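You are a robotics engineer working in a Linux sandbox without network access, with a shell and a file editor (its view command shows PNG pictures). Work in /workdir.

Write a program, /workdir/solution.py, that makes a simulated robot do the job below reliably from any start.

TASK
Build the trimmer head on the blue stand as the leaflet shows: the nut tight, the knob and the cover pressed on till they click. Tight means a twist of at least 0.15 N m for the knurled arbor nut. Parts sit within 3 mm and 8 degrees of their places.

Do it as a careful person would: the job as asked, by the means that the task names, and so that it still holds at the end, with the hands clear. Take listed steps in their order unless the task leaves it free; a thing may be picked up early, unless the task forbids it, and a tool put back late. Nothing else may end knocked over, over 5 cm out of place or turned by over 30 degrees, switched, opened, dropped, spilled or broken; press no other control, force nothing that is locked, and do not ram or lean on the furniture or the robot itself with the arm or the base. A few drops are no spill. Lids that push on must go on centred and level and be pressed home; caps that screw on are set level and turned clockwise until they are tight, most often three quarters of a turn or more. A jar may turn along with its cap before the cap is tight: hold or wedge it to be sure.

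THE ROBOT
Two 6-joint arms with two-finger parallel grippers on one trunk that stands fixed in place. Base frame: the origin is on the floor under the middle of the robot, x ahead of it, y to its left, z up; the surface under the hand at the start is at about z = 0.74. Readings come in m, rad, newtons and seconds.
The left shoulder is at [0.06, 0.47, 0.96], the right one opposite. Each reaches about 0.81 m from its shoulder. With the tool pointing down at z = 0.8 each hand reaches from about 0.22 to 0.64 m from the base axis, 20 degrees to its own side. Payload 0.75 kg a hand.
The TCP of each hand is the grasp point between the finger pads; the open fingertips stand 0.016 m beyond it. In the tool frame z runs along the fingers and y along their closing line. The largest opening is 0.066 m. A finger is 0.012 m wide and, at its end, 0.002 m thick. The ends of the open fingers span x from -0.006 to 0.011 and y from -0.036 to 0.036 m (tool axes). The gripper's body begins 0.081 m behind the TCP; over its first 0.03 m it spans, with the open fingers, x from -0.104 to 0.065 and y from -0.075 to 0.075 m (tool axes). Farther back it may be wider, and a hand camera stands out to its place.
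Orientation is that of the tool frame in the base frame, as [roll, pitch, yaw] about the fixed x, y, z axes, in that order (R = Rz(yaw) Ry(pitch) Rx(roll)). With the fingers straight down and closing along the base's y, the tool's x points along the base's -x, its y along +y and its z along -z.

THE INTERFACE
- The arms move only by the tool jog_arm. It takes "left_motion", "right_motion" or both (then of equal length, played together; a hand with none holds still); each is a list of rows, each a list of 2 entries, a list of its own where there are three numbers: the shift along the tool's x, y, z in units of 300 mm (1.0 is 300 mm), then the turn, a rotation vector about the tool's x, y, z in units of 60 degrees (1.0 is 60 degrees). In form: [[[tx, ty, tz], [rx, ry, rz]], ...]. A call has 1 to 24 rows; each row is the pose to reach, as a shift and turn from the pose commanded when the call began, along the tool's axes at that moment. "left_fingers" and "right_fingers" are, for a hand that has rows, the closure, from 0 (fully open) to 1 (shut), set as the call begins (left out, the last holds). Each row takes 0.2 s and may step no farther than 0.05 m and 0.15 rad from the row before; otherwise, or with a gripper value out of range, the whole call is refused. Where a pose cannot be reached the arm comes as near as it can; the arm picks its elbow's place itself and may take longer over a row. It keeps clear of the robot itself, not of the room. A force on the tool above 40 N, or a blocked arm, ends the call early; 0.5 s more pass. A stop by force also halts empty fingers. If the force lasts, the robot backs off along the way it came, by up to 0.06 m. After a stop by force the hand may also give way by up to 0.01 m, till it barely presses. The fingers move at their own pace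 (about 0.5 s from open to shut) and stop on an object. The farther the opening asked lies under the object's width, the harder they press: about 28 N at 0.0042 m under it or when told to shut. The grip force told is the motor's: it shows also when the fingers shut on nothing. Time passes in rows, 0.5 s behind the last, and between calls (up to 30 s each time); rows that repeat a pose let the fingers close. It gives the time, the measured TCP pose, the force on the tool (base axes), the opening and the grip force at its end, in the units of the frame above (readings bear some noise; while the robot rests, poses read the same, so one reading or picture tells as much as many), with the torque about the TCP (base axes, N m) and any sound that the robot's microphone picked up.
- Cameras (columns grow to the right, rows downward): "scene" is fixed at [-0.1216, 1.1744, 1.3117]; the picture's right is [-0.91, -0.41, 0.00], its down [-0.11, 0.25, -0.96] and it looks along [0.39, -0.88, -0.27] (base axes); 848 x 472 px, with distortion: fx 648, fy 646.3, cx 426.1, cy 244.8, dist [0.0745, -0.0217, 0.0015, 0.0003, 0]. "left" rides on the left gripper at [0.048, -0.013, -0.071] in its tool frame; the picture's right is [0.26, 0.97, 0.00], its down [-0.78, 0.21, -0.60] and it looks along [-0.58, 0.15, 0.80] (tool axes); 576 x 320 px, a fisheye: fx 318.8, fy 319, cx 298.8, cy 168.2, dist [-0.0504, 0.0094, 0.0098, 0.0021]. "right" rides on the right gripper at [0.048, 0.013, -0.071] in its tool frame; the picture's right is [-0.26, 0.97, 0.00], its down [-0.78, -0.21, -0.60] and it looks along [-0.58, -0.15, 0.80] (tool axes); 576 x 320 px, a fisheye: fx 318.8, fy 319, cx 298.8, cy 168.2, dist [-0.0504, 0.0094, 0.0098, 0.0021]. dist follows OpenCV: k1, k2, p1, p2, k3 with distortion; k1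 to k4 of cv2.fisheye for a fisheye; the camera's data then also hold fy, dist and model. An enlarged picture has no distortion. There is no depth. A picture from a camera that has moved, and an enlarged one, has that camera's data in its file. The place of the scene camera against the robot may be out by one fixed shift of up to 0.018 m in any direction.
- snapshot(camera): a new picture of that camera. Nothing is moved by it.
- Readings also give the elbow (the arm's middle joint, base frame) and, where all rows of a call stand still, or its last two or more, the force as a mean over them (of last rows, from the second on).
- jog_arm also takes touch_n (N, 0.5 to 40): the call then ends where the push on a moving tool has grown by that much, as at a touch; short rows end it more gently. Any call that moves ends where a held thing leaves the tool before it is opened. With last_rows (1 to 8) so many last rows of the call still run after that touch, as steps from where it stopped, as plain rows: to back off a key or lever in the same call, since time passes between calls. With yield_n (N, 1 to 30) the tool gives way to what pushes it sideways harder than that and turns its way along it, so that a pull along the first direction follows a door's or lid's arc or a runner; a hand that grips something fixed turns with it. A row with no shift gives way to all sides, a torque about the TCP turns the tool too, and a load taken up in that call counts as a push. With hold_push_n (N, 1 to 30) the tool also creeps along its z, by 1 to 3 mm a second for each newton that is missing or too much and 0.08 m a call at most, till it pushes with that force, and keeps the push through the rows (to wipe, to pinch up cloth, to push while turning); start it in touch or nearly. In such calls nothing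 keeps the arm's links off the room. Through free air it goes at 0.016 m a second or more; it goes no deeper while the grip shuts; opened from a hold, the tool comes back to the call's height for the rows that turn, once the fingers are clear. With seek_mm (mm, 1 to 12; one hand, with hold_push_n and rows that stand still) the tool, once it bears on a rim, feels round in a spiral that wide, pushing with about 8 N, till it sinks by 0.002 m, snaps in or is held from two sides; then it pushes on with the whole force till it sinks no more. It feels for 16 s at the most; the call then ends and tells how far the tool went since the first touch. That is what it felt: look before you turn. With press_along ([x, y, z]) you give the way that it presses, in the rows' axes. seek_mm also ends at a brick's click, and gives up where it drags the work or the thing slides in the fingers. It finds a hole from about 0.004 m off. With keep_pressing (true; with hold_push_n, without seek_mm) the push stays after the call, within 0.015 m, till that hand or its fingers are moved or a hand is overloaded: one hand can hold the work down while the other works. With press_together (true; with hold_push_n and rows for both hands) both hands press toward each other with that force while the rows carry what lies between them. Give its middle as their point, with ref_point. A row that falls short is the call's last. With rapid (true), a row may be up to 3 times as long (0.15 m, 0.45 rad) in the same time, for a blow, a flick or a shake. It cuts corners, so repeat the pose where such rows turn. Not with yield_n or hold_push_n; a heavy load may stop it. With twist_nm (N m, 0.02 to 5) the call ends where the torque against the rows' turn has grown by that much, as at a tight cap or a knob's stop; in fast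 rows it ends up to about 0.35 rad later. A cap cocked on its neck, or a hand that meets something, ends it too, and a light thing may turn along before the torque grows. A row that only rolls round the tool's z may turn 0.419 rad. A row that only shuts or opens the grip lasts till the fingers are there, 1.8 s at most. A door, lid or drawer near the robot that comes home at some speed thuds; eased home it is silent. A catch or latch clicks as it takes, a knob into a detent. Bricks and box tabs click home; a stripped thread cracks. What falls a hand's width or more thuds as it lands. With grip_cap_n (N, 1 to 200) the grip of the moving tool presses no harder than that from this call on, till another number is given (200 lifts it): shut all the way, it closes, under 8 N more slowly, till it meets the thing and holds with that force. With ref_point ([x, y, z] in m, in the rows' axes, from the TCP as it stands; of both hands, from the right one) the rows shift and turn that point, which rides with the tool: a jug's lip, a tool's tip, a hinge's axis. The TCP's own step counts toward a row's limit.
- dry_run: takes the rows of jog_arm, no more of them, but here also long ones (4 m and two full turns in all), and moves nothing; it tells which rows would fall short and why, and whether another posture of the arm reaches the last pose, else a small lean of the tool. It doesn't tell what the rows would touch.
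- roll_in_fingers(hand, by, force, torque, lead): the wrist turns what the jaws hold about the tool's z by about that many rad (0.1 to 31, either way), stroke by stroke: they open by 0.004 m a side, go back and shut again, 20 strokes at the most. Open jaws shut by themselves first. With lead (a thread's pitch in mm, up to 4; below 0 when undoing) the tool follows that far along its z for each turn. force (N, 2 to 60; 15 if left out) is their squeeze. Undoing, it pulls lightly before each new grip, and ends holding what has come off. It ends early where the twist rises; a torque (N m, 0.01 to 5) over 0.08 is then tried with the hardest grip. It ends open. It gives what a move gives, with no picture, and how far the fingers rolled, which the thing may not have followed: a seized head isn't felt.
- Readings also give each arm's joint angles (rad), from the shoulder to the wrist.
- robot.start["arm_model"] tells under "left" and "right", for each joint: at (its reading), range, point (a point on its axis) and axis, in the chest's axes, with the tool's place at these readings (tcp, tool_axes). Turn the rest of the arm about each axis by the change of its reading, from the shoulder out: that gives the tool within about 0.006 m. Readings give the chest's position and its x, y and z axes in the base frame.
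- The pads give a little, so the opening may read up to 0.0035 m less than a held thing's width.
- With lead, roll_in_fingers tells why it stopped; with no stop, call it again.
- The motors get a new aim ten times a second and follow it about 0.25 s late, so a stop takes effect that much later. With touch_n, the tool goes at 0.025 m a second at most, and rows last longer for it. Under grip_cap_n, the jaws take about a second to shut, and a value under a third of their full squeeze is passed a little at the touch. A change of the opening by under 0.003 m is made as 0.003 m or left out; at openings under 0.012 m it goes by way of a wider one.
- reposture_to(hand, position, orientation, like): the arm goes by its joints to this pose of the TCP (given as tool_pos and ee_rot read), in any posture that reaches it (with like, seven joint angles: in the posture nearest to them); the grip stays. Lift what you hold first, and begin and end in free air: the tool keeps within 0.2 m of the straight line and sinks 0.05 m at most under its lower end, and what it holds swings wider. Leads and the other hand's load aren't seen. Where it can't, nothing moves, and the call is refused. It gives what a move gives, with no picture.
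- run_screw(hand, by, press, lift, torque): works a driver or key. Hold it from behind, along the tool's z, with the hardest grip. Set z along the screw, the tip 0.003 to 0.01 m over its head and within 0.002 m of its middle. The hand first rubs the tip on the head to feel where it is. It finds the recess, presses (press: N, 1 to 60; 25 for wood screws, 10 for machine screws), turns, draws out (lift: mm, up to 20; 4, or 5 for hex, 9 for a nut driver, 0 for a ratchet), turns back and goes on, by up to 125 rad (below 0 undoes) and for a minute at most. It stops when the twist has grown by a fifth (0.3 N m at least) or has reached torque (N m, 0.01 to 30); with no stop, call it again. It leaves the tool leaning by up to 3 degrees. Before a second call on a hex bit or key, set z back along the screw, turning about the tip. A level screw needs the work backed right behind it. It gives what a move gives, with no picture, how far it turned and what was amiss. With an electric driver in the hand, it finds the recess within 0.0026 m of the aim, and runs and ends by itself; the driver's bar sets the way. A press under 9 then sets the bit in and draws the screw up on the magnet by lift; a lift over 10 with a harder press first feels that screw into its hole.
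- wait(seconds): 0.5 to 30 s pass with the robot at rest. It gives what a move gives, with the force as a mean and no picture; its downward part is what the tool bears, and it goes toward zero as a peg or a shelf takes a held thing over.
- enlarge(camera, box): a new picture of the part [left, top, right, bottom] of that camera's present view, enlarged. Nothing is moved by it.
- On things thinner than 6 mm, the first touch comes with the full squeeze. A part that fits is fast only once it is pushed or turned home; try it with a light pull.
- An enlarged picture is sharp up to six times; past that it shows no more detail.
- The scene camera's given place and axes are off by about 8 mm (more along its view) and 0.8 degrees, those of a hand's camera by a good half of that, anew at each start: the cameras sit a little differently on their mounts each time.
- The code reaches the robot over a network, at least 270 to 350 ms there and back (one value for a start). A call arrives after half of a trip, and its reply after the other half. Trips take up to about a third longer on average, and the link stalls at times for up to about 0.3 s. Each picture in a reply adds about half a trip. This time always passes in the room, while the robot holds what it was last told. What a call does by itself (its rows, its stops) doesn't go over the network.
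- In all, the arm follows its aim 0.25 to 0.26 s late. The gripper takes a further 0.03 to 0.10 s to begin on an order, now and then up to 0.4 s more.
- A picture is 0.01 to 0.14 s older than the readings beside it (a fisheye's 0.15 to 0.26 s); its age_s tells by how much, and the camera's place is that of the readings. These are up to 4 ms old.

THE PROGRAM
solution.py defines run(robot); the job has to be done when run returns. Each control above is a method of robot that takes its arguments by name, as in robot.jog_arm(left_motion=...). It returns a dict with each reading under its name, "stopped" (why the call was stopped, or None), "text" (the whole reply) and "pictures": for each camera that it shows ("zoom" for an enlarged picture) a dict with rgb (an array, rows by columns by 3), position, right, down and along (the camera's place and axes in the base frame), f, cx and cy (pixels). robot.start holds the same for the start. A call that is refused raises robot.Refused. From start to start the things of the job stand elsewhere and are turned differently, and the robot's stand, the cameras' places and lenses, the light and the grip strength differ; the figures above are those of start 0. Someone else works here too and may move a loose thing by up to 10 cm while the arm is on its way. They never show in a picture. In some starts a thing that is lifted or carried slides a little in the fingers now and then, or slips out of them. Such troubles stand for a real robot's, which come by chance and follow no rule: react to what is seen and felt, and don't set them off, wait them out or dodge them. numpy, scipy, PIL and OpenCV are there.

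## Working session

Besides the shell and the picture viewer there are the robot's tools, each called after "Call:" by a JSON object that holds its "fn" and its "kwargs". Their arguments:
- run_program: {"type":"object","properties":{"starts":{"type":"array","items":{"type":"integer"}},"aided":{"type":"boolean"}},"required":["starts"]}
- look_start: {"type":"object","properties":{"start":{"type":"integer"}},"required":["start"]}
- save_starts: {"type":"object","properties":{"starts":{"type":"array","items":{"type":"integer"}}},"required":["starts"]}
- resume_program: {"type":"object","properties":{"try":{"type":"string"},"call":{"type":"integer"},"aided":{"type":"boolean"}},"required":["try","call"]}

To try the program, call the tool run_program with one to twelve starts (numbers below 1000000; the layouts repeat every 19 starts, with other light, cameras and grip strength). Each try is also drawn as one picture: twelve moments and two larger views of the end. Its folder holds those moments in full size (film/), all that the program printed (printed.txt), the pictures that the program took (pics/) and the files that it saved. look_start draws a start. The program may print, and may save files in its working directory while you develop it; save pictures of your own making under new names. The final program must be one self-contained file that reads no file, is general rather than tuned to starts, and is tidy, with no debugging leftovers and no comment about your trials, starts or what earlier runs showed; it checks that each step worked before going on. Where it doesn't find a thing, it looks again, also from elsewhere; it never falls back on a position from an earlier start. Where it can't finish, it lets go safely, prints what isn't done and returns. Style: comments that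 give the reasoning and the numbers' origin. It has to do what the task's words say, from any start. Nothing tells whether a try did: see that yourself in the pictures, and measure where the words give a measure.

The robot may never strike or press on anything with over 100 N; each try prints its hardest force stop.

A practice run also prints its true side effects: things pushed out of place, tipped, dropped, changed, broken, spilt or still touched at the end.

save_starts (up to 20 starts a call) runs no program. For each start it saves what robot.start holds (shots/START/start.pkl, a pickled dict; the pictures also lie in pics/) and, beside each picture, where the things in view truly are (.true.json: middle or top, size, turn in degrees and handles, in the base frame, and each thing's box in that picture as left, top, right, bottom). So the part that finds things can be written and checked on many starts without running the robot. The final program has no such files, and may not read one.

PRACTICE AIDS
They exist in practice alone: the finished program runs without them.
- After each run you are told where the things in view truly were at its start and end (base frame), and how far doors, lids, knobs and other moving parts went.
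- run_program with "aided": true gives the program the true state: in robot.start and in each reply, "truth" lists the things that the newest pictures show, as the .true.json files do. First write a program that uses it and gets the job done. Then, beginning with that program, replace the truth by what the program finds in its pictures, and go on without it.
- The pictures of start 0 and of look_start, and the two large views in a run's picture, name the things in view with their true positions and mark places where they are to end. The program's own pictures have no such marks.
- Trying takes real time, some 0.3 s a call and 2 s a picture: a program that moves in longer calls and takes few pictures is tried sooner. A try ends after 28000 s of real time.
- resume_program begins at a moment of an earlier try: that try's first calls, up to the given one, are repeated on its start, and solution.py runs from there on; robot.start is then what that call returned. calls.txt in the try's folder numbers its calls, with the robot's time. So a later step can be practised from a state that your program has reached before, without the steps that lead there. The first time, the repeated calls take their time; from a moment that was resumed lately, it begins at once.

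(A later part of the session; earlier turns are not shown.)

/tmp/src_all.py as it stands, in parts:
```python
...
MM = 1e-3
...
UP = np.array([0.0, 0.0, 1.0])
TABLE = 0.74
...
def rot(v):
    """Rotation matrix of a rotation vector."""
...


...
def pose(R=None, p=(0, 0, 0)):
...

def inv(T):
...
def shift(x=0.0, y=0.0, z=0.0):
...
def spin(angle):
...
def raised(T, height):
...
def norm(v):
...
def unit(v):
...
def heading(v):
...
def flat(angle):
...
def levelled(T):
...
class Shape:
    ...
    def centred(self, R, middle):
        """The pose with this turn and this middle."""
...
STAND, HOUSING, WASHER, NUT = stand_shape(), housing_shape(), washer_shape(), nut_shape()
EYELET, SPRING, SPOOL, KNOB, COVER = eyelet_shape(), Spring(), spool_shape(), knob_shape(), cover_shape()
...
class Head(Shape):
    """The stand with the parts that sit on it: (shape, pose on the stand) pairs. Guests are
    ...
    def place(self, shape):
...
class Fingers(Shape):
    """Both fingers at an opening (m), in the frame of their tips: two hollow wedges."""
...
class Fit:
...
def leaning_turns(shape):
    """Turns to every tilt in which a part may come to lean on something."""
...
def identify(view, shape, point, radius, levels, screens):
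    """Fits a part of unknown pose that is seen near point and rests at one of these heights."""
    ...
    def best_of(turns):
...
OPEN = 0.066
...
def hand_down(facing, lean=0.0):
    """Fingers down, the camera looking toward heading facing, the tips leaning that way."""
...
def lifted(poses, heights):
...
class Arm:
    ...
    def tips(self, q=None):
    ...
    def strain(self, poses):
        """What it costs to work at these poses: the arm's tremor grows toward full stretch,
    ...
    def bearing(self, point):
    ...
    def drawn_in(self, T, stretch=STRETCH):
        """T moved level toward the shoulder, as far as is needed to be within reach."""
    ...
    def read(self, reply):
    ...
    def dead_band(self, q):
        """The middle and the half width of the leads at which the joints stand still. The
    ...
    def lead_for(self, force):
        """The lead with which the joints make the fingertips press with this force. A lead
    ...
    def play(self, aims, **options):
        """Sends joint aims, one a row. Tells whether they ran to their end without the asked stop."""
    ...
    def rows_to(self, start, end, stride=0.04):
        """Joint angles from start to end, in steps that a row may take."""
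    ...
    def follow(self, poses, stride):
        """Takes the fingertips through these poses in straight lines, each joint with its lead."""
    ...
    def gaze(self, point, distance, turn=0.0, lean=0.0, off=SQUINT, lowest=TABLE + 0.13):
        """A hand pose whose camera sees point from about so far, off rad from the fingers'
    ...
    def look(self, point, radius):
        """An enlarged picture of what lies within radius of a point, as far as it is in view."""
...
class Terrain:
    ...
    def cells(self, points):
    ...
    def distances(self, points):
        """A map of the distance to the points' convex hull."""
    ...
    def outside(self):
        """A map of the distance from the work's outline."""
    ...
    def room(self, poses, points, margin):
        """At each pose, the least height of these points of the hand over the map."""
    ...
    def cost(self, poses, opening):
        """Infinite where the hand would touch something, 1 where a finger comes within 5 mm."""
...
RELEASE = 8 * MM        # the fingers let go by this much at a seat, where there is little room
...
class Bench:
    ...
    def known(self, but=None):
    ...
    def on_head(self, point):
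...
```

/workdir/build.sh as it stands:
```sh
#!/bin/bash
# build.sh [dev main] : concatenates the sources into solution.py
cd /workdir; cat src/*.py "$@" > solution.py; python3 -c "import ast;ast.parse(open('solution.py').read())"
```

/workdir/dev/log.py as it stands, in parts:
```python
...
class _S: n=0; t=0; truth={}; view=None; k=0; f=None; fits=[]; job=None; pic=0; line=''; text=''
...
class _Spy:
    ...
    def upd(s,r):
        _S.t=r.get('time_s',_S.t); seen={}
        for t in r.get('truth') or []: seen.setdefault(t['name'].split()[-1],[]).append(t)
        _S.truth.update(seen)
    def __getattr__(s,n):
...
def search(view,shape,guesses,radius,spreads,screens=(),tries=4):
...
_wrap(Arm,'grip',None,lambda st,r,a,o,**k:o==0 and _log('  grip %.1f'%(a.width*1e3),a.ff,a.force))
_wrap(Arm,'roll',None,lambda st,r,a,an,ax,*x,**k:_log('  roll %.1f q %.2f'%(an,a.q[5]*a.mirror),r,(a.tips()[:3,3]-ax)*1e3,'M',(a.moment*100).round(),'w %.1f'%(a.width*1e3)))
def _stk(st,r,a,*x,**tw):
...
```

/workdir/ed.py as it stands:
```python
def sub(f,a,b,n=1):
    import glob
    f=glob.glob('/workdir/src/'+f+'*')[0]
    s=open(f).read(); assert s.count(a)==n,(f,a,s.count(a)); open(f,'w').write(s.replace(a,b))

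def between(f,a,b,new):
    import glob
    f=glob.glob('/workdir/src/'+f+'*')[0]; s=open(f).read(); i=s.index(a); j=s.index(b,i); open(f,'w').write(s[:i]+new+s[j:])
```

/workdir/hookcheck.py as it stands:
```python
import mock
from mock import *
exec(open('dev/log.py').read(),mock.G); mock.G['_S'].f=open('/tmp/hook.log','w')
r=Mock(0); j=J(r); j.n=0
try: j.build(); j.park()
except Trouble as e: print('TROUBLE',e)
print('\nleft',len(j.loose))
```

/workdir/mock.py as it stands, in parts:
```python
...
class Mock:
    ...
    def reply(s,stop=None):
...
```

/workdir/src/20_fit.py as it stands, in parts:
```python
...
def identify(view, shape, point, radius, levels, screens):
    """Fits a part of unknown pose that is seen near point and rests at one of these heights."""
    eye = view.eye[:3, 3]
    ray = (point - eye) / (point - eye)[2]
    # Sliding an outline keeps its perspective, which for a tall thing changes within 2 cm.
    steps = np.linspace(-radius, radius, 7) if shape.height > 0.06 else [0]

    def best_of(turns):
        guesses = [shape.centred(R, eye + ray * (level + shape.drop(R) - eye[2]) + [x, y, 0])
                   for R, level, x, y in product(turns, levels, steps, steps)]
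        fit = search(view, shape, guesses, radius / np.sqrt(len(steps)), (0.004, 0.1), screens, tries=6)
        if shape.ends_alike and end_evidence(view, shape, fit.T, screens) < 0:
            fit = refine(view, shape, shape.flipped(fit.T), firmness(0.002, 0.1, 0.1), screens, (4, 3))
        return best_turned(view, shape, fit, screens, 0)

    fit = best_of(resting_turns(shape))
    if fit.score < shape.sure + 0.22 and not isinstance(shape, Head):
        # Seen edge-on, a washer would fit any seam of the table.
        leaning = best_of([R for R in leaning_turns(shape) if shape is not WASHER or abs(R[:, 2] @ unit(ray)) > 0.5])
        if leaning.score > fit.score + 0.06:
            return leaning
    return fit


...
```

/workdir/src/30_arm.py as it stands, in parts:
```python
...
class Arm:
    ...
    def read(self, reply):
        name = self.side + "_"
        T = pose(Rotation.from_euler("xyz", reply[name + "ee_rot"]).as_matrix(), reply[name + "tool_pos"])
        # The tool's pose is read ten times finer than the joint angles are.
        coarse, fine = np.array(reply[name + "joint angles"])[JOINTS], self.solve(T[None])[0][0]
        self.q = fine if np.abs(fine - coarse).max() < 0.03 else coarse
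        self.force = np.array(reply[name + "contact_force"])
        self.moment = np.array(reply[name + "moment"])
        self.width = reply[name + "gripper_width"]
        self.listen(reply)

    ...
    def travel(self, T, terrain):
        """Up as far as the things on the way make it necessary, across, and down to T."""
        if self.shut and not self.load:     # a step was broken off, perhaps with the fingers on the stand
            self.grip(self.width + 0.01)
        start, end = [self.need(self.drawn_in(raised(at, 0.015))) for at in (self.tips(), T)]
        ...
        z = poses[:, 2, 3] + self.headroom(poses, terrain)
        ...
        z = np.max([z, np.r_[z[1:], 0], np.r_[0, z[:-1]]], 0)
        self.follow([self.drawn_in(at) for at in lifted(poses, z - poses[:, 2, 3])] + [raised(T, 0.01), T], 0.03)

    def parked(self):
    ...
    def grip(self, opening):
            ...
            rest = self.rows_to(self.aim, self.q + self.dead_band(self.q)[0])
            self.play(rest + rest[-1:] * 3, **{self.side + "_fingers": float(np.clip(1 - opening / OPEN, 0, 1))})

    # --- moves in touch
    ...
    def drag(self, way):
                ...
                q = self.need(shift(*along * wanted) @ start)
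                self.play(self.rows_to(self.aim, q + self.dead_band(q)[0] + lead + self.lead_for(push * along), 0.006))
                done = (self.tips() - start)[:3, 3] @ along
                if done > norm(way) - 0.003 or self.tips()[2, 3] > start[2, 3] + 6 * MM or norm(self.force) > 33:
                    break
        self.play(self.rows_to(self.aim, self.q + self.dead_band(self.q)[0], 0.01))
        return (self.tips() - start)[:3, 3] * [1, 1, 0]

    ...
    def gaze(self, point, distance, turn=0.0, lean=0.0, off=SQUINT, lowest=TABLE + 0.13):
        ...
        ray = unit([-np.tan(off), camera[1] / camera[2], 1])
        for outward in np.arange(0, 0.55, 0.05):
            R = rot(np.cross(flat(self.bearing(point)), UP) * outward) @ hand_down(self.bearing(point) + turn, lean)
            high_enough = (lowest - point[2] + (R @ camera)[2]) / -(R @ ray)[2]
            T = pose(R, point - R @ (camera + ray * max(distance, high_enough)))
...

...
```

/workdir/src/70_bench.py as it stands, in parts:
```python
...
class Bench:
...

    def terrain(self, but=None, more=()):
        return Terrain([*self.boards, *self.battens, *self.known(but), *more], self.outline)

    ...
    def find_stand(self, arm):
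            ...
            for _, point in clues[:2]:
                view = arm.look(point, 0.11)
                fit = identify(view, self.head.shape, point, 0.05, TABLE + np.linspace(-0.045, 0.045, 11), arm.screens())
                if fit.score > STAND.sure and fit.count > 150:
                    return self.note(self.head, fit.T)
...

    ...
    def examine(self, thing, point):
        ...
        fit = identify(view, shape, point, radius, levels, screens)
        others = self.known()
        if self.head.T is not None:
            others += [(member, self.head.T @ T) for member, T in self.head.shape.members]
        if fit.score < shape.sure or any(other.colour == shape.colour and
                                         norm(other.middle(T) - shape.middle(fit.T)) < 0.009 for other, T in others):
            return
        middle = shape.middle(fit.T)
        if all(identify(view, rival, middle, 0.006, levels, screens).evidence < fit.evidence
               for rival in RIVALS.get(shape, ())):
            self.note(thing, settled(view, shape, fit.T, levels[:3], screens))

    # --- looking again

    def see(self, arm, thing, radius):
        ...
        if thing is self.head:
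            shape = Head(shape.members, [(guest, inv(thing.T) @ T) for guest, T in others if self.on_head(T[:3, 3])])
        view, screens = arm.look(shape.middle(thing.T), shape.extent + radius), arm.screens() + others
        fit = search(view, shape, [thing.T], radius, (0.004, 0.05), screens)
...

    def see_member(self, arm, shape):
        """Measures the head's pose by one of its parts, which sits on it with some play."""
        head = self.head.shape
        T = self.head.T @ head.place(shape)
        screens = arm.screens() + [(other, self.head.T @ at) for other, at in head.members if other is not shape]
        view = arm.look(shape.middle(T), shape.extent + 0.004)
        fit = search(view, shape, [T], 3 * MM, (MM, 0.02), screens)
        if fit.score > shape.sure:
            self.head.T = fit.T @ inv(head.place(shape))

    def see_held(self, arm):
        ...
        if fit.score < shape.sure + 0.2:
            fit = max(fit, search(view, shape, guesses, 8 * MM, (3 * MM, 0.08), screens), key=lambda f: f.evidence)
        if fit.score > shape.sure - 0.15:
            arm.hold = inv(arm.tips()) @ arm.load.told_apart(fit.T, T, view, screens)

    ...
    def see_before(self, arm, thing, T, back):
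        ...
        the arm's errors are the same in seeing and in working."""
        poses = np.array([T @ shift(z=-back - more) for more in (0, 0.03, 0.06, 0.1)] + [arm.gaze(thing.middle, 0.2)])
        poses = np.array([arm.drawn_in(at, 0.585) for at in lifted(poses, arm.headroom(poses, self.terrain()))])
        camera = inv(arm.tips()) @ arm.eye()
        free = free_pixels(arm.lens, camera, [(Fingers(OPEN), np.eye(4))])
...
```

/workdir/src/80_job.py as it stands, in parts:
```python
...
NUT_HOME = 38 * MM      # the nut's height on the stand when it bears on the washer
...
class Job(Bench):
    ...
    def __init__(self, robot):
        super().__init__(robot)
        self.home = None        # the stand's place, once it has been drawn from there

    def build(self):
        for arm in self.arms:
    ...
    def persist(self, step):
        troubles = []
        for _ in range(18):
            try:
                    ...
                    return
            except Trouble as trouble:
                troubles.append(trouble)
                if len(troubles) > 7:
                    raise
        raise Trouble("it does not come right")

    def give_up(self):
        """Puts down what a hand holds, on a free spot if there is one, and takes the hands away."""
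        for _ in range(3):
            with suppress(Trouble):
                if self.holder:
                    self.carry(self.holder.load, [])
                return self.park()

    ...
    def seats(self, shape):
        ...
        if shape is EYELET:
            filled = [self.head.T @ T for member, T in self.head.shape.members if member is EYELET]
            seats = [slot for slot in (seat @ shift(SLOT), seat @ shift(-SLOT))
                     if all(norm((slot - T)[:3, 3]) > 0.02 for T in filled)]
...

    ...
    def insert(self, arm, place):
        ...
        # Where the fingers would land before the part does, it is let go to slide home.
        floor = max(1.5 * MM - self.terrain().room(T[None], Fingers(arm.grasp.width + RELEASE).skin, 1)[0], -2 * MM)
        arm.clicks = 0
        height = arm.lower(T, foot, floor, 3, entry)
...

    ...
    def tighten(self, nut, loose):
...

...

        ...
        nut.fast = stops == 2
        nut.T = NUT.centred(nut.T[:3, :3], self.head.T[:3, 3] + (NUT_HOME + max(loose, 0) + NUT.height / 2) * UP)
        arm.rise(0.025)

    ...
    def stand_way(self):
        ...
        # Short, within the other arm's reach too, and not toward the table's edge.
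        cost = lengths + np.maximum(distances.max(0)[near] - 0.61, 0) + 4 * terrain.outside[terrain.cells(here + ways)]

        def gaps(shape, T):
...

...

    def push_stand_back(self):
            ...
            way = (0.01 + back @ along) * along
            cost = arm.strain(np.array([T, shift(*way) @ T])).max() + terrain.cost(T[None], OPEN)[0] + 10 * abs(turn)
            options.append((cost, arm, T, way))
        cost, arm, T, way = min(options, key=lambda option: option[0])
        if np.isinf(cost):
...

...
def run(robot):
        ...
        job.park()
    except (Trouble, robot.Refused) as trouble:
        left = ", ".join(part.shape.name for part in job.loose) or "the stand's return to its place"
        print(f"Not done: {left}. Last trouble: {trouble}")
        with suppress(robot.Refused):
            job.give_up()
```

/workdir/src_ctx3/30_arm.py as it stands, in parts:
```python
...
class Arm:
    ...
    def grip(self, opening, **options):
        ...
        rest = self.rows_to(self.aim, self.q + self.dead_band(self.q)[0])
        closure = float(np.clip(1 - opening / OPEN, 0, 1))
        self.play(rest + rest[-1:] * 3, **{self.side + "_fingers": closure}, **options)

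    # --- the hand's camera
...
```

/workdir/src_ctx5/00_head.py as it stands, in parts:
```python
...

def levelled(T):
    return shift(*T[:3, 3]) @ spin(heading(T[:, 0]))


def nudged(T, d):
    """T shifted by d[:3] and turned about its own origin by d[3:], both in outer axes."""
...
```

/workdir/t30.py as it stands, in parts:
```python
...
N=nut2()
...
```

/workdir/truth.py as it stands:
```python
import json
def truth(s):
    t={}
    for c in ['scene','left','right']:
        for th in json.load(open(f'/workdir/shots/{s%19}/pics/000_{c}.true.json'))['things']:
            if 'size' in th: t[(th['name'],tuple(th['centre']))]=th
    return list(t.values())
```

```bash
cd /workdir && cat > e4.py <<'EOF'
from ed import sub
sub('00','''def levelled(T):
    return shift(*T[:3, 3]) @ spin(heading(T[:, 0]))


''','')
sub('30','''        self.moment = np.array(reply[name + "moment"])
''','')
sub('20','''        leaning = best_of([R for R in leaning_turns(shape) if shape is not WASHER or abs(R[:, 2] @ unit(ray)) > 0.5])
''','''        leaning = best_of([R for R in leaning_turns(shape)
                           if shape is not WASHER or abs(R[:, 2] @ unit(ray)) > 0.5])
''')
sub('30','''        self.follow([self.drawn_in(at) for at in lifted(poses, z - poses[:, 2, 3])] + [raised(T, 0.01), T], 0.03)
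''','''        across = [self.drawn_in(at) for at in lifted(poses, z - poses[:, 2, 3])]
        self.follow(across + [raised(T, 0.01), T], 0.03)
''')
sub('30','''            self.play(rest + rest[-1:] * 3, **{self.side + "_fingers": float(np.clip(1 - opening / OPEN, 0, 1))})
''','''            closure = float(np.clip(1 - opening / OPEN, 0, 1))
            self.play(rest + rest[-1:] * 3, **{self.side + "_fingers": closure})
''')
sub('30','''                self.play(self.rows_to(self.aim, q + self.dead_band(q)[0] + lead + self.lead_for(push * along), 0.006))
                done = (self.tips() - start)[:3, 3] @ along
                if done > norm(way) - 0.003 or self.tips()[2, 3] > start[2, 3] + 6 * MM or norm(self.force) > 33:
                    break
''','''                aim = q + self.dead_band(q)[0] + lead + self.lead_for(push * along)
                self.play(self.rows_to(self.aim, aim, 0.006))
                done, risen = np.array([along, UP]) @ (self.tips() - start)[:3, 3]
                # It also ends where the fingers ride up, or short of the robot's stop at 40 N.
                if done > norm(way) - 0.003 or risen > 6 * MM or norm(self.force) > 33:
                    break
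''')
sub('30','''        for outward in np.arange(0, 0.55, 0.05):
            R = rot(np.cross(flat(self.bearing(point)), UP) * outward) @ hand_down(self.bearing(point) + turn, lean)
''','''        bearing = self.bearing(point)
        for outward in np.arange(0, 0.55, 0.05):    # a far point is looked at aslant
            R = rot(np.cross(flat(bearing), UP) * outward) @ hand_down(bearing + turn, lean)
''')
sub('70','''                view = arm.look(point, 0.11)
                fit = identify(view, self.head.shape, point, 0.05, TABLE + np.linspace(-0.045, 0.045, 11), arm.screens())
''','''                view, levels = arm.look(point, 0.11), TABLE + np.linspace(-0.045, 0.045, 11)
                fit = identify(view, self.head.shape, point, 0.05, levels, arm.screens())
''')
sub('70','''        others = self.known()
        if self.head.T is not None:
            others += [(member, self.head.T @ T) for member, T in self.head.shape.members]
        if fit.score < shape.sure or any(other.colour == shape.colour and
                                         norm(other.middle(T) - shape.middle(fit.T)) < 0.009 for other, T in others):
            return
        middle = shape.middle(fit.T)
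''','''        middle = shape.middle(fit.T)
        known_already = any(other.colour == shape.colour and norm(other.middle(T) - middle) < 0.009
                            for other, T in self.known() + self.members())
        if fit.score < shape.sure or known_already:
            return
''')
sub('70','''    def terrain(self, but=None, more=()):
''','''    def members(self, but=None):
        return [(shape, self.head.T @ T) for shape, T in self.head.shape.members
                if self.head.T is not None and shape is not but]

    def terrain(self, but=None, more=()):
''')
sub('70','''            shape = Head(shape.members, [(guest, inv(thing.T) @ T) for guest, T in others if self.on_head(T[:3, 3])])
''','''            guests = [(guest, inv(thing.T) @ T) for guest, T in others if self.on_head(T[:3, 3])]
            shape = Head(shape.members, guests)
''')
sub('70','''        head = self.head.shape
        T = self.head.T @ head.place(shape)
        screens = arm.screens() + [(other, self.head.T @ at) for other, at in head.members if other is not shape]
        view = arm.look(shape.middle(T), shape.extent + 0.004)
        fit = search(view, shape, [T], 3 * MM, (MM, 0.02), screens)
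        if fit.score > shape.sure:
            self.head.T = fit.T @ inv(head.place(shape))
''','''        place = self.head.shape.place(shape)
        T = self.head.T @ place
        view = arm.look(shape.middle(T), shape.extent + 0.004)
        fit = search(view, shape, [T], 3 * MM, (MM, 0.02), arm.screens() + self.members(shape))
        if fit.score > shape.sure:
            self.head.T = fit.T @ inv(place)
''')
sub('70','''            fit = max(fit, search(view, shape, guesses, 8 * MM, (3 * MM, 0.08), screens), key=lambda f: f.evidence)
''','''            swung = search(view, shape, guesses, 8 * MM, (3 * MM, 0.08), screens)
            fit = swung if swung.evidence > fit.evidence else fit
''')
sub('70','''        poses = np.array([T @ shift(z=-back - more) for more in (0, 0.03, 0.06, 0.1)] + [arm.gaze(thing.middle, 0.2)])
''','''        poses = np.array([T @ shift(z=-back - more) for more in (0, 0.03, 0.06, 0.1)]
                         + [arm.gaze(thing.middle, 0.2)])
''')
sub('80','''        floor = max(1.5 * MM - self.terrain().room(T[None], Fingers(arm.grasp.width + RELEASE).skin, 1)[0], -2 * MM)
''','''        room = self.terrain().room(T[None], Fingers(arm.grasp.width + RELEASE).skin, 1)[0]
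        floor = max(1.5 * MM - room, -2 * MM)
''')
sub('80','''        nut.T = NUT.centred(nut.T[:3, :3], self.head.T[:3, 3] + (NUT_HOME + max(loose, 0) + NUT.height / 2) * UP)
''','''        nut.T = pose(nut.T[:3, :3], self.head.T[:3, 3] + (NUT_HOME + max(loose, 0)) * UP)
''')
sub('80','''        cost = lengths + np.maximum(distances.max(0)[near] - 0.61, 0) + 4 * terrain.outside[terrain.cells(here + ways)]
''','''        cost = (lengths + np.maximum(distances.max(0)[near] - 0.61, 0)
                + 4 * terrain.outside[terrain.cells(here + ways)])
''')
sub('80','''            cost = arm.strain(np.array([T, shift(*way) @ T])).max() + terrain.cost(T[None], OPEN)[0] + 10 * abs(turn)
            options.append((cost, arm, T, way))
''','''            cost = arm.strain(np.array([T, shift(*way) @ T])).max() + terrain.cost(T[None], OPEN)[0]
            options.append((cost + 10 * abs(turn), arm, T, way))
''')
sub('80','''            filled = [self.head.T @ T for member, T in self.head.shape.members if member is EYELET]
''','''            filled = [T for member, T in self.members() if member is EYELET]
''')
s=open('dev/log.py').read().replace("(a.moment*100).round()","(np.array(_S.last[a.side+'_moment'])*100).round()").replace("        _S.t=r.get('time_s',_S.t); seen={}\n","        _S.t=r.get('time_s',_S.t); seen={}\n        if 'left_moment' in r: _S.last=r\n")
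open('dev/log.py','w').write(s)
EOF
PYTHONPATH=. python3 e4.py; time python3 hookcheck.py; sed -n 60,200p dev/log.py; sed -n 25,70p mock.py
```

```text
 [shove l20°55 [-0.  0.]] hou:l10°49>10°51 was:l10°37>10°51 nut:l10°46>10°51_wrap(Arm,'look',_prelook,_looked)
def _gl(st,r,*a): _S.pic+=1; _log('  glance pic',_S.pic)
_wrap(Arm,'glance',_prelook,_gl)
_cal=calibrate
def calibrate(s,f):
    m=_cal(s,f); _log('  calib',_flush(),m*1e3); return m
_wrap(Bench,'see',lambda s,a,t,r:t.T,lambda T,r,s,a,t,rad:_log('  see',a.side[0],_flush(),'d',_mm(gap(T,t.T)) if t.T is not None else 'LOST',_err(t.shape,t.T),'ends %.0f'%t.ends if t.ends else ''))
_wrap(Bench,'examine',None,lambda T,r,s,t,p:_log('  examine',p*1e3,_flush(),'NO' if t.T is None else _err(t.shape,t.T) or 'yes'))
_wrap(Bench,'see_member',lambda s,a,sh:s.head.T@s.head.shape.place(sh),lambda T,r,s,a,sh:_log('  member',_flush(),'d',_mm(gap(T,s.head.T@s.head.shape.place(sh)))))
_wrap(Bench,'see_held',lambda s,a:a.hold,lambda T,r,s,a:_log('  held',_flush(),'d',_mm(gap(T,a.hold)),'w %.1f'%(a.width*1e3),_err(a.load.shape,a.tips()@a.hold) if a.load else ''))
def _d(arm,T): q,st,_=arm.postures(T[None]); return f'{arm.side[0]}{between(-T[:3,2],UP)/DEG:.0f}'
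_wrap(Plan,'pick',None,lambda st,r,p,*x:r and _say(f'{p.shape.name[:3]}:{_d(r[0],r[2])}'+{.018:'F',.02:'E'}.get(round(r[1].width,4),'')))
_wrap(Job,'insert',lambda s,a,p:_say('>'+_d(a,p@inv(a.hold))[1:]))
_wrap(Job,'set_down',lambda s,a,p:_say('_'+_d(a,p@inv(a.hold))[1:]))
_wrap(Job,'tighten',lambda s,n,l:_say(f'T{l*1e3:.1f}'))
_wrap(Job,'shove',lambda s,a,T,o,h,way:_say(f'shove{_d(a,T)}{(way[:2]*1e3).astype(int)}'),lambda st,r,s,*a:s.head.T is not None and s.home is not None and _log('  dragged',(s.head.T[:3,3]-s.home)*1e3))
def _mounted(st,r,s):
    if r:
        sh,T=s.head.shape.members[-1]; _log('MOUNTED',sh.name,T[:3,3]*1e3,'tilt %.1f yaw %.1f'%(between(T[:3,2],UP)/DEG,heading(T[:,0])/DEG)); _S.line+='+'
_wrap(Job,'mount',None,_mounted)
_wrap(Bench,'survey',None,lambda st,r,s:_log('  boards',[(np.array(b.boxes[0][1][:2])*2,T[:2,3]*1e3,round(heading(T[:,0])/DEG)) for b,T in s.boards],[(t['centre'],t['yaw']) for t in _S.truth.get('board',[])]))
def _sunk(st,r,a,T,p,depth,sway,turns): _S.text+=' |%s F%.0f'%((apply(a.tips(),p)-apply(T,p))*1e3,a.force[2])+'*'*(turns>1)
_wrap(Arm,'sink',None,_sunk)
def _low(st,r,a,*x,**k): _log('  lower',_S.text); _S.text=''
_wrap(Arm,'lower',None,_low)
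_wrap(Arm,'travel',None,lambda st,r,a,T,t:_log('  travel',a.side[0],T[:3,3]*1e3,'miss',_mm(gap(T,a.tips()))[:3],'drift',(a.drift*1e3).round()))
_wrap(Arm,'grip',None,lambda st,r,a,o,**k:o==0 and _log('  grip %.1f'%(a.width*1e3),a.ff,a.force))
_wrap(Arm,'roll',None,lambda st,r,a,an,ax,*x,**k:_log('  roll %.1f q %.2f'%(an,a.q[5]*a.mirror),r,(a.tips()[:3,3]-ax)*1e3,'M',(np.array(_S.last[a.side+'_moment'])*100).round(),'w %.1f'%(a.width*1e3)))
def _stk(st,r,a,*x,**tw):
    if _S.truth: a.robot.snapshot(camera=a.side); _S.pic+=1; _log('  stroke',r and r[1],_S.truth['nut'][0]['yaw'],_S.truth['nut'][0]['centre'][2])
_wrap(Arm,'stroke',None,_stk)
_wrap(Arm,'read',None,lambda st,r,a,rep:setattr(a,'ff',rep[a.side+'_finger_force']))
_wrap(Arm,'anchor',lambda a,q:(a.tips(),_S.t),lambda st,r,a,q:_log('  anchor',_mm(gap(st[0],a.tips())),'%.1f s'%(_S.t-st[1])))
_wrap(Job,'doubt',lambda s,sh:_say('DOUBT'))
_V=[0]
def _von(*a,**k): _V[0]=1
def _voff(*a,**k): _V[0]=0
_wrap(Arm,'press',_von,_voff); _wrap(Arm,'drag',_von,_voff)
_wrap(Arm,'play',None,lambda st,r,a,*x,**k:_V[0] and _log('    tips',a.tips()[:3,3]*1e3,'F',a.force,'w %.1f'%(a.width*1e3)))
def _tinit(s,m): Exception.__init__(s,m); _say(f'!{_S.n} {m.split(":")[-1][4:30]}!')
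Trouble.__init__=_tinit
_run=run
def run(robot):
    _S.f=open('log.txt','w'); c=_t.process_time()
    try: _run(_Spy(robot))
    except Exception: print(''.join(_tb.format_exc().splitlines(True)[-7 if _S.t<CAP else -1:])); _log(_tb.format_exc())
    _log('LINE',_S.line); import re; print(re.sub(r' \w\w\w:[lr]\d+ >\d+( T9.0)?\+','+',_S.line),f'T={_S.t:.0f} n={_S.n} cpu={_t.process_time()-c:.0f}')
            if norm(d[:3])>.05*f or norm(d[3:])>.15*f: print('ROW',d)
            q0=a.aim; s.to(a,T); s.t+=.2
            if np.abs(a.aim-q0)[:5].max()>.35: print('JUMP',q0,a.aim)
        s.t+=.9
        if side+'_fingers' in k: c=k[side+'_fingers']; s.w[side]=OPEN*(1-c) if c<1 else s.closew
        if 'twist_nm' in k and len(k[side+'_motion'])<8: a.aim=a.q.copy(); return s.reply('torque grew')
        return s.reply()
class J(Job):
    def get_bearings(s):
        free=[s.head]+s.loose
        for t in truth(s.n):
            n=t['name'].split()[-1]; c=np.array(t['centre'])
            if n=='board': s.boards.append((slab('board',222,182,9),shift(c[0],c[1],TABLE)@spin(t['yaw']*DEG)))
            for th in free:
                if th.shape.name==n and th.T is None:
                    R=rot(UP*t['yaw']*DEG)@((ON_Y if n=='eyelet' and np.ptp(t['foot_top_z'])>.015 else ON_X)[s.n>18] if t['tilt']>60 else np.eye(3))
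                    if t['tilt']>60: R=pickle.load(open('lying.pkl','rb'))[s.n%19]
                    z=t['foot_top_z'][0]; z=TABLE if z<.7415 and not 3<t['tilt']<60 else .757 if n=='washer' else BOARD_TOP
                    s.note(th,th.shape.centred(R,np.r_[c[:2],z+th.shape.drop(R)])); break
        s.outline=np.vstack([s.outline]+[apply(T,sh.skin[::41]) for sh,T in s.boards])
    def survey(s): pass
    def see(s,*a): pass
    def see_held(s,*a): pass
    def see_member(s,*a): pass
    def d(s,arm,T): q,st,_=arm.postures(T[None]); return f'{arm.side[0]}{between(-T[:3,2],UP)/DEG:.0f}°{st[0]*100:.0f}'
    def insert(s,arm,place): print('>'+s.d(arm,place@inv(arm.hold))[1:],end=''); Job.insert(s,arm,place)
    def set_down(s,arm,place):
        print('_'+s.d(arm,place@inv(arm.hold))[1:],end=''); p=arm.load; Job.set_down(s,arm,place); p.T=place
    def tighten(s,nut,loose): s.arms[0].robot.closew=.019; Job.tighten(s,nut,loose); nut.fast=True
    def shove(s,arm,T,o,h,way): print(f' [shove {s.d(arm,T)} {way[:2]}]',end=''); Job.shove(s,arm,T,o,h,way)
_pick=Plan.pick
def pick(p,*x):
    arm,grasp,T=r=_pick(p,*x); print(f' {p.shape.name[:3]}:{J.d(0,arm,T)}'+('n' if grasp.opening-grasp.width<.01 else '')+({.018:'F',.02:'E'}.get(round(grasp.width,4),'')),end=''); arm.robot.closew=grasp.width-.001; return r
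Plan.pick=pick
def press(a): a.clicks+=1
Arm.press=press
def tinit(s,m): Exception.__init__(s,m); print(f' !{m[:40]}!',end='')
Trouble.__init__=tinit
if __name__=='__main__':
  for n in map(int,sys.argv[1:]):
    r=Mock(n); j=J(r); j.n=n; t=time.time(); print(n,end=':')
    try: j.build(); j.park()
    except Trouble as e: pass
    print(f'  T={r.t:.0f} calls={r.calls} cpu={time.time()-t:.0f}',flush=True)Traceback (most recent call last):
  File "/workdir/hookcheck.py", line 5, in <module>
    try: j.build(); j.park()
         ~~~~~~~^^
  File "/tmp/src_all.py", line 1874, in build
    self.persist(self.mount)
    ~~~~~~~~~~~~^^^^^^^^^^^^
  File "/tmp/src_all.py", line 1882, in persist
    if step():
       ~~~~^^
  File "<string>", line 44, in g
  File "/tmp/src_all.py", line 1943, in mount
    self.tighten(part, min(high, 9 * MM))
    ~~~~~~~~~~~~^^^^^^^^^^^^^^^^^^^^^^^^^
  File "/workdir/mock.py", line 53, in tighten
    def tighten(s,nut,loose): s.arms[0].robot.closew=.019; Job.tighten(s,nut,loose); nut.fast=True
                                                           ~~~~~~~~~~~^^^^^^^^^^^^^
  File "<string>", line 44, in g
  File "/tmp/src_all.py", line 2088, in tighten
    turned, resisted = arm.stroke(on_nut()[:3, 3], angle, 2 * MM * (loose > PITCH), twist_nm=TIGHT)
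                       ~~~~~~~~~~^^^^^^^^^^^^^^^^^^^^^^^^^^^^^^^^^^^^^^^^^^^^^^^^^^^^^^^^^^^^^^^^^^
  File "<string>", line 44, in g
  File "/tmp/src_all.py", line 1193, in stroke
    self.roll(-angle / 2, point, high - np.sign(high) * MM if abs(high) > 2 * MM else 0)
    ~~~~~~~~~^^^^^^^^^^^^^^^^^^^^^^^^^^^^^^^^^^^^^^^^^^^^^^^^^^^^^^^^^^^^^^^^^^^^^^^^^^^
  File "<string>", line 46, in g
  File "<string>", line 87, in <lambda>
AttributeError: type object '_S' has no attribute 'last'

real	0m8.879s
user	0m14.550s
sys	0m0.455s
```

```bash
cd /workdir && cat > e4.py <<'EOF'
from ed import sub
s=open('dev/log.py').read().replace("(np.array(_S.last[a.side+'_moment'])*100).round()","(a.moment*100).round()").replace("        if 'left_moment' in r: _S.last=r\n","").replace("setattr(a,'ff',rep[a.side+'_finger_force'])","a.__dict__.update(ff=rep[a.side+'_finger_force'],moment=np.array(rep[a.side+'_moment']))")
open('dev/log.py','w').write(s)
sub('80','''        self.home = None        # the stand's place, once it has been drawn from there
''','''        self.home = None        # the stand's place, once it has been drawn from there
        self.mishaps = Trouble, robot.Refused
''')
sub('80','''            except Trouble as trouble:
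                troubles.append(trouble)
                if len(troubles) > 7:
''','''            except self.mishaps:
                troubles += 1
                if troubles > 7:
''')
sub('80','''        troubles = []
''','''        """Repeats a step till its aim is reached; after a mishap it starts anew from what is seen."""
        troubles = 0
''')
sub('80','''            with suppress(Trouble):
                if self.holder:
''','''            with suppress(*self.mishaps):
                if self.holder:
''')
sub('80','''    except (Trouble, robot.Refused) as trouble:
''','''    except job.mishaps as trouble:
''')
sub('80','''        with suppress(robot.Refused):
            job.give_up()
''','''        job.give_up()
''')
EOF
PYTHONPATH=. python3 e4.py; time python3 hookcheck.py && ./build.sh dev/log.py
```

```text
 [shove l20°55 [-0.  0.]] hou:l10°49>10°51 was:l10°37>10°51 nut:l10°46>10°51 eye:l0°35F_0°44 eye:l45°46F_45°38 eye:l0°48>0°52 eye:l10°50>10°56 spr:r30°41>30°53 spo:r30°43>30°53 kno:l20°55>20°48 cov:r30°39>30°53 [shove l6°46 [ 0. -0.]]
left 0
real	0m34.559s
user	0m51.925s
sys	0m1.181s
```

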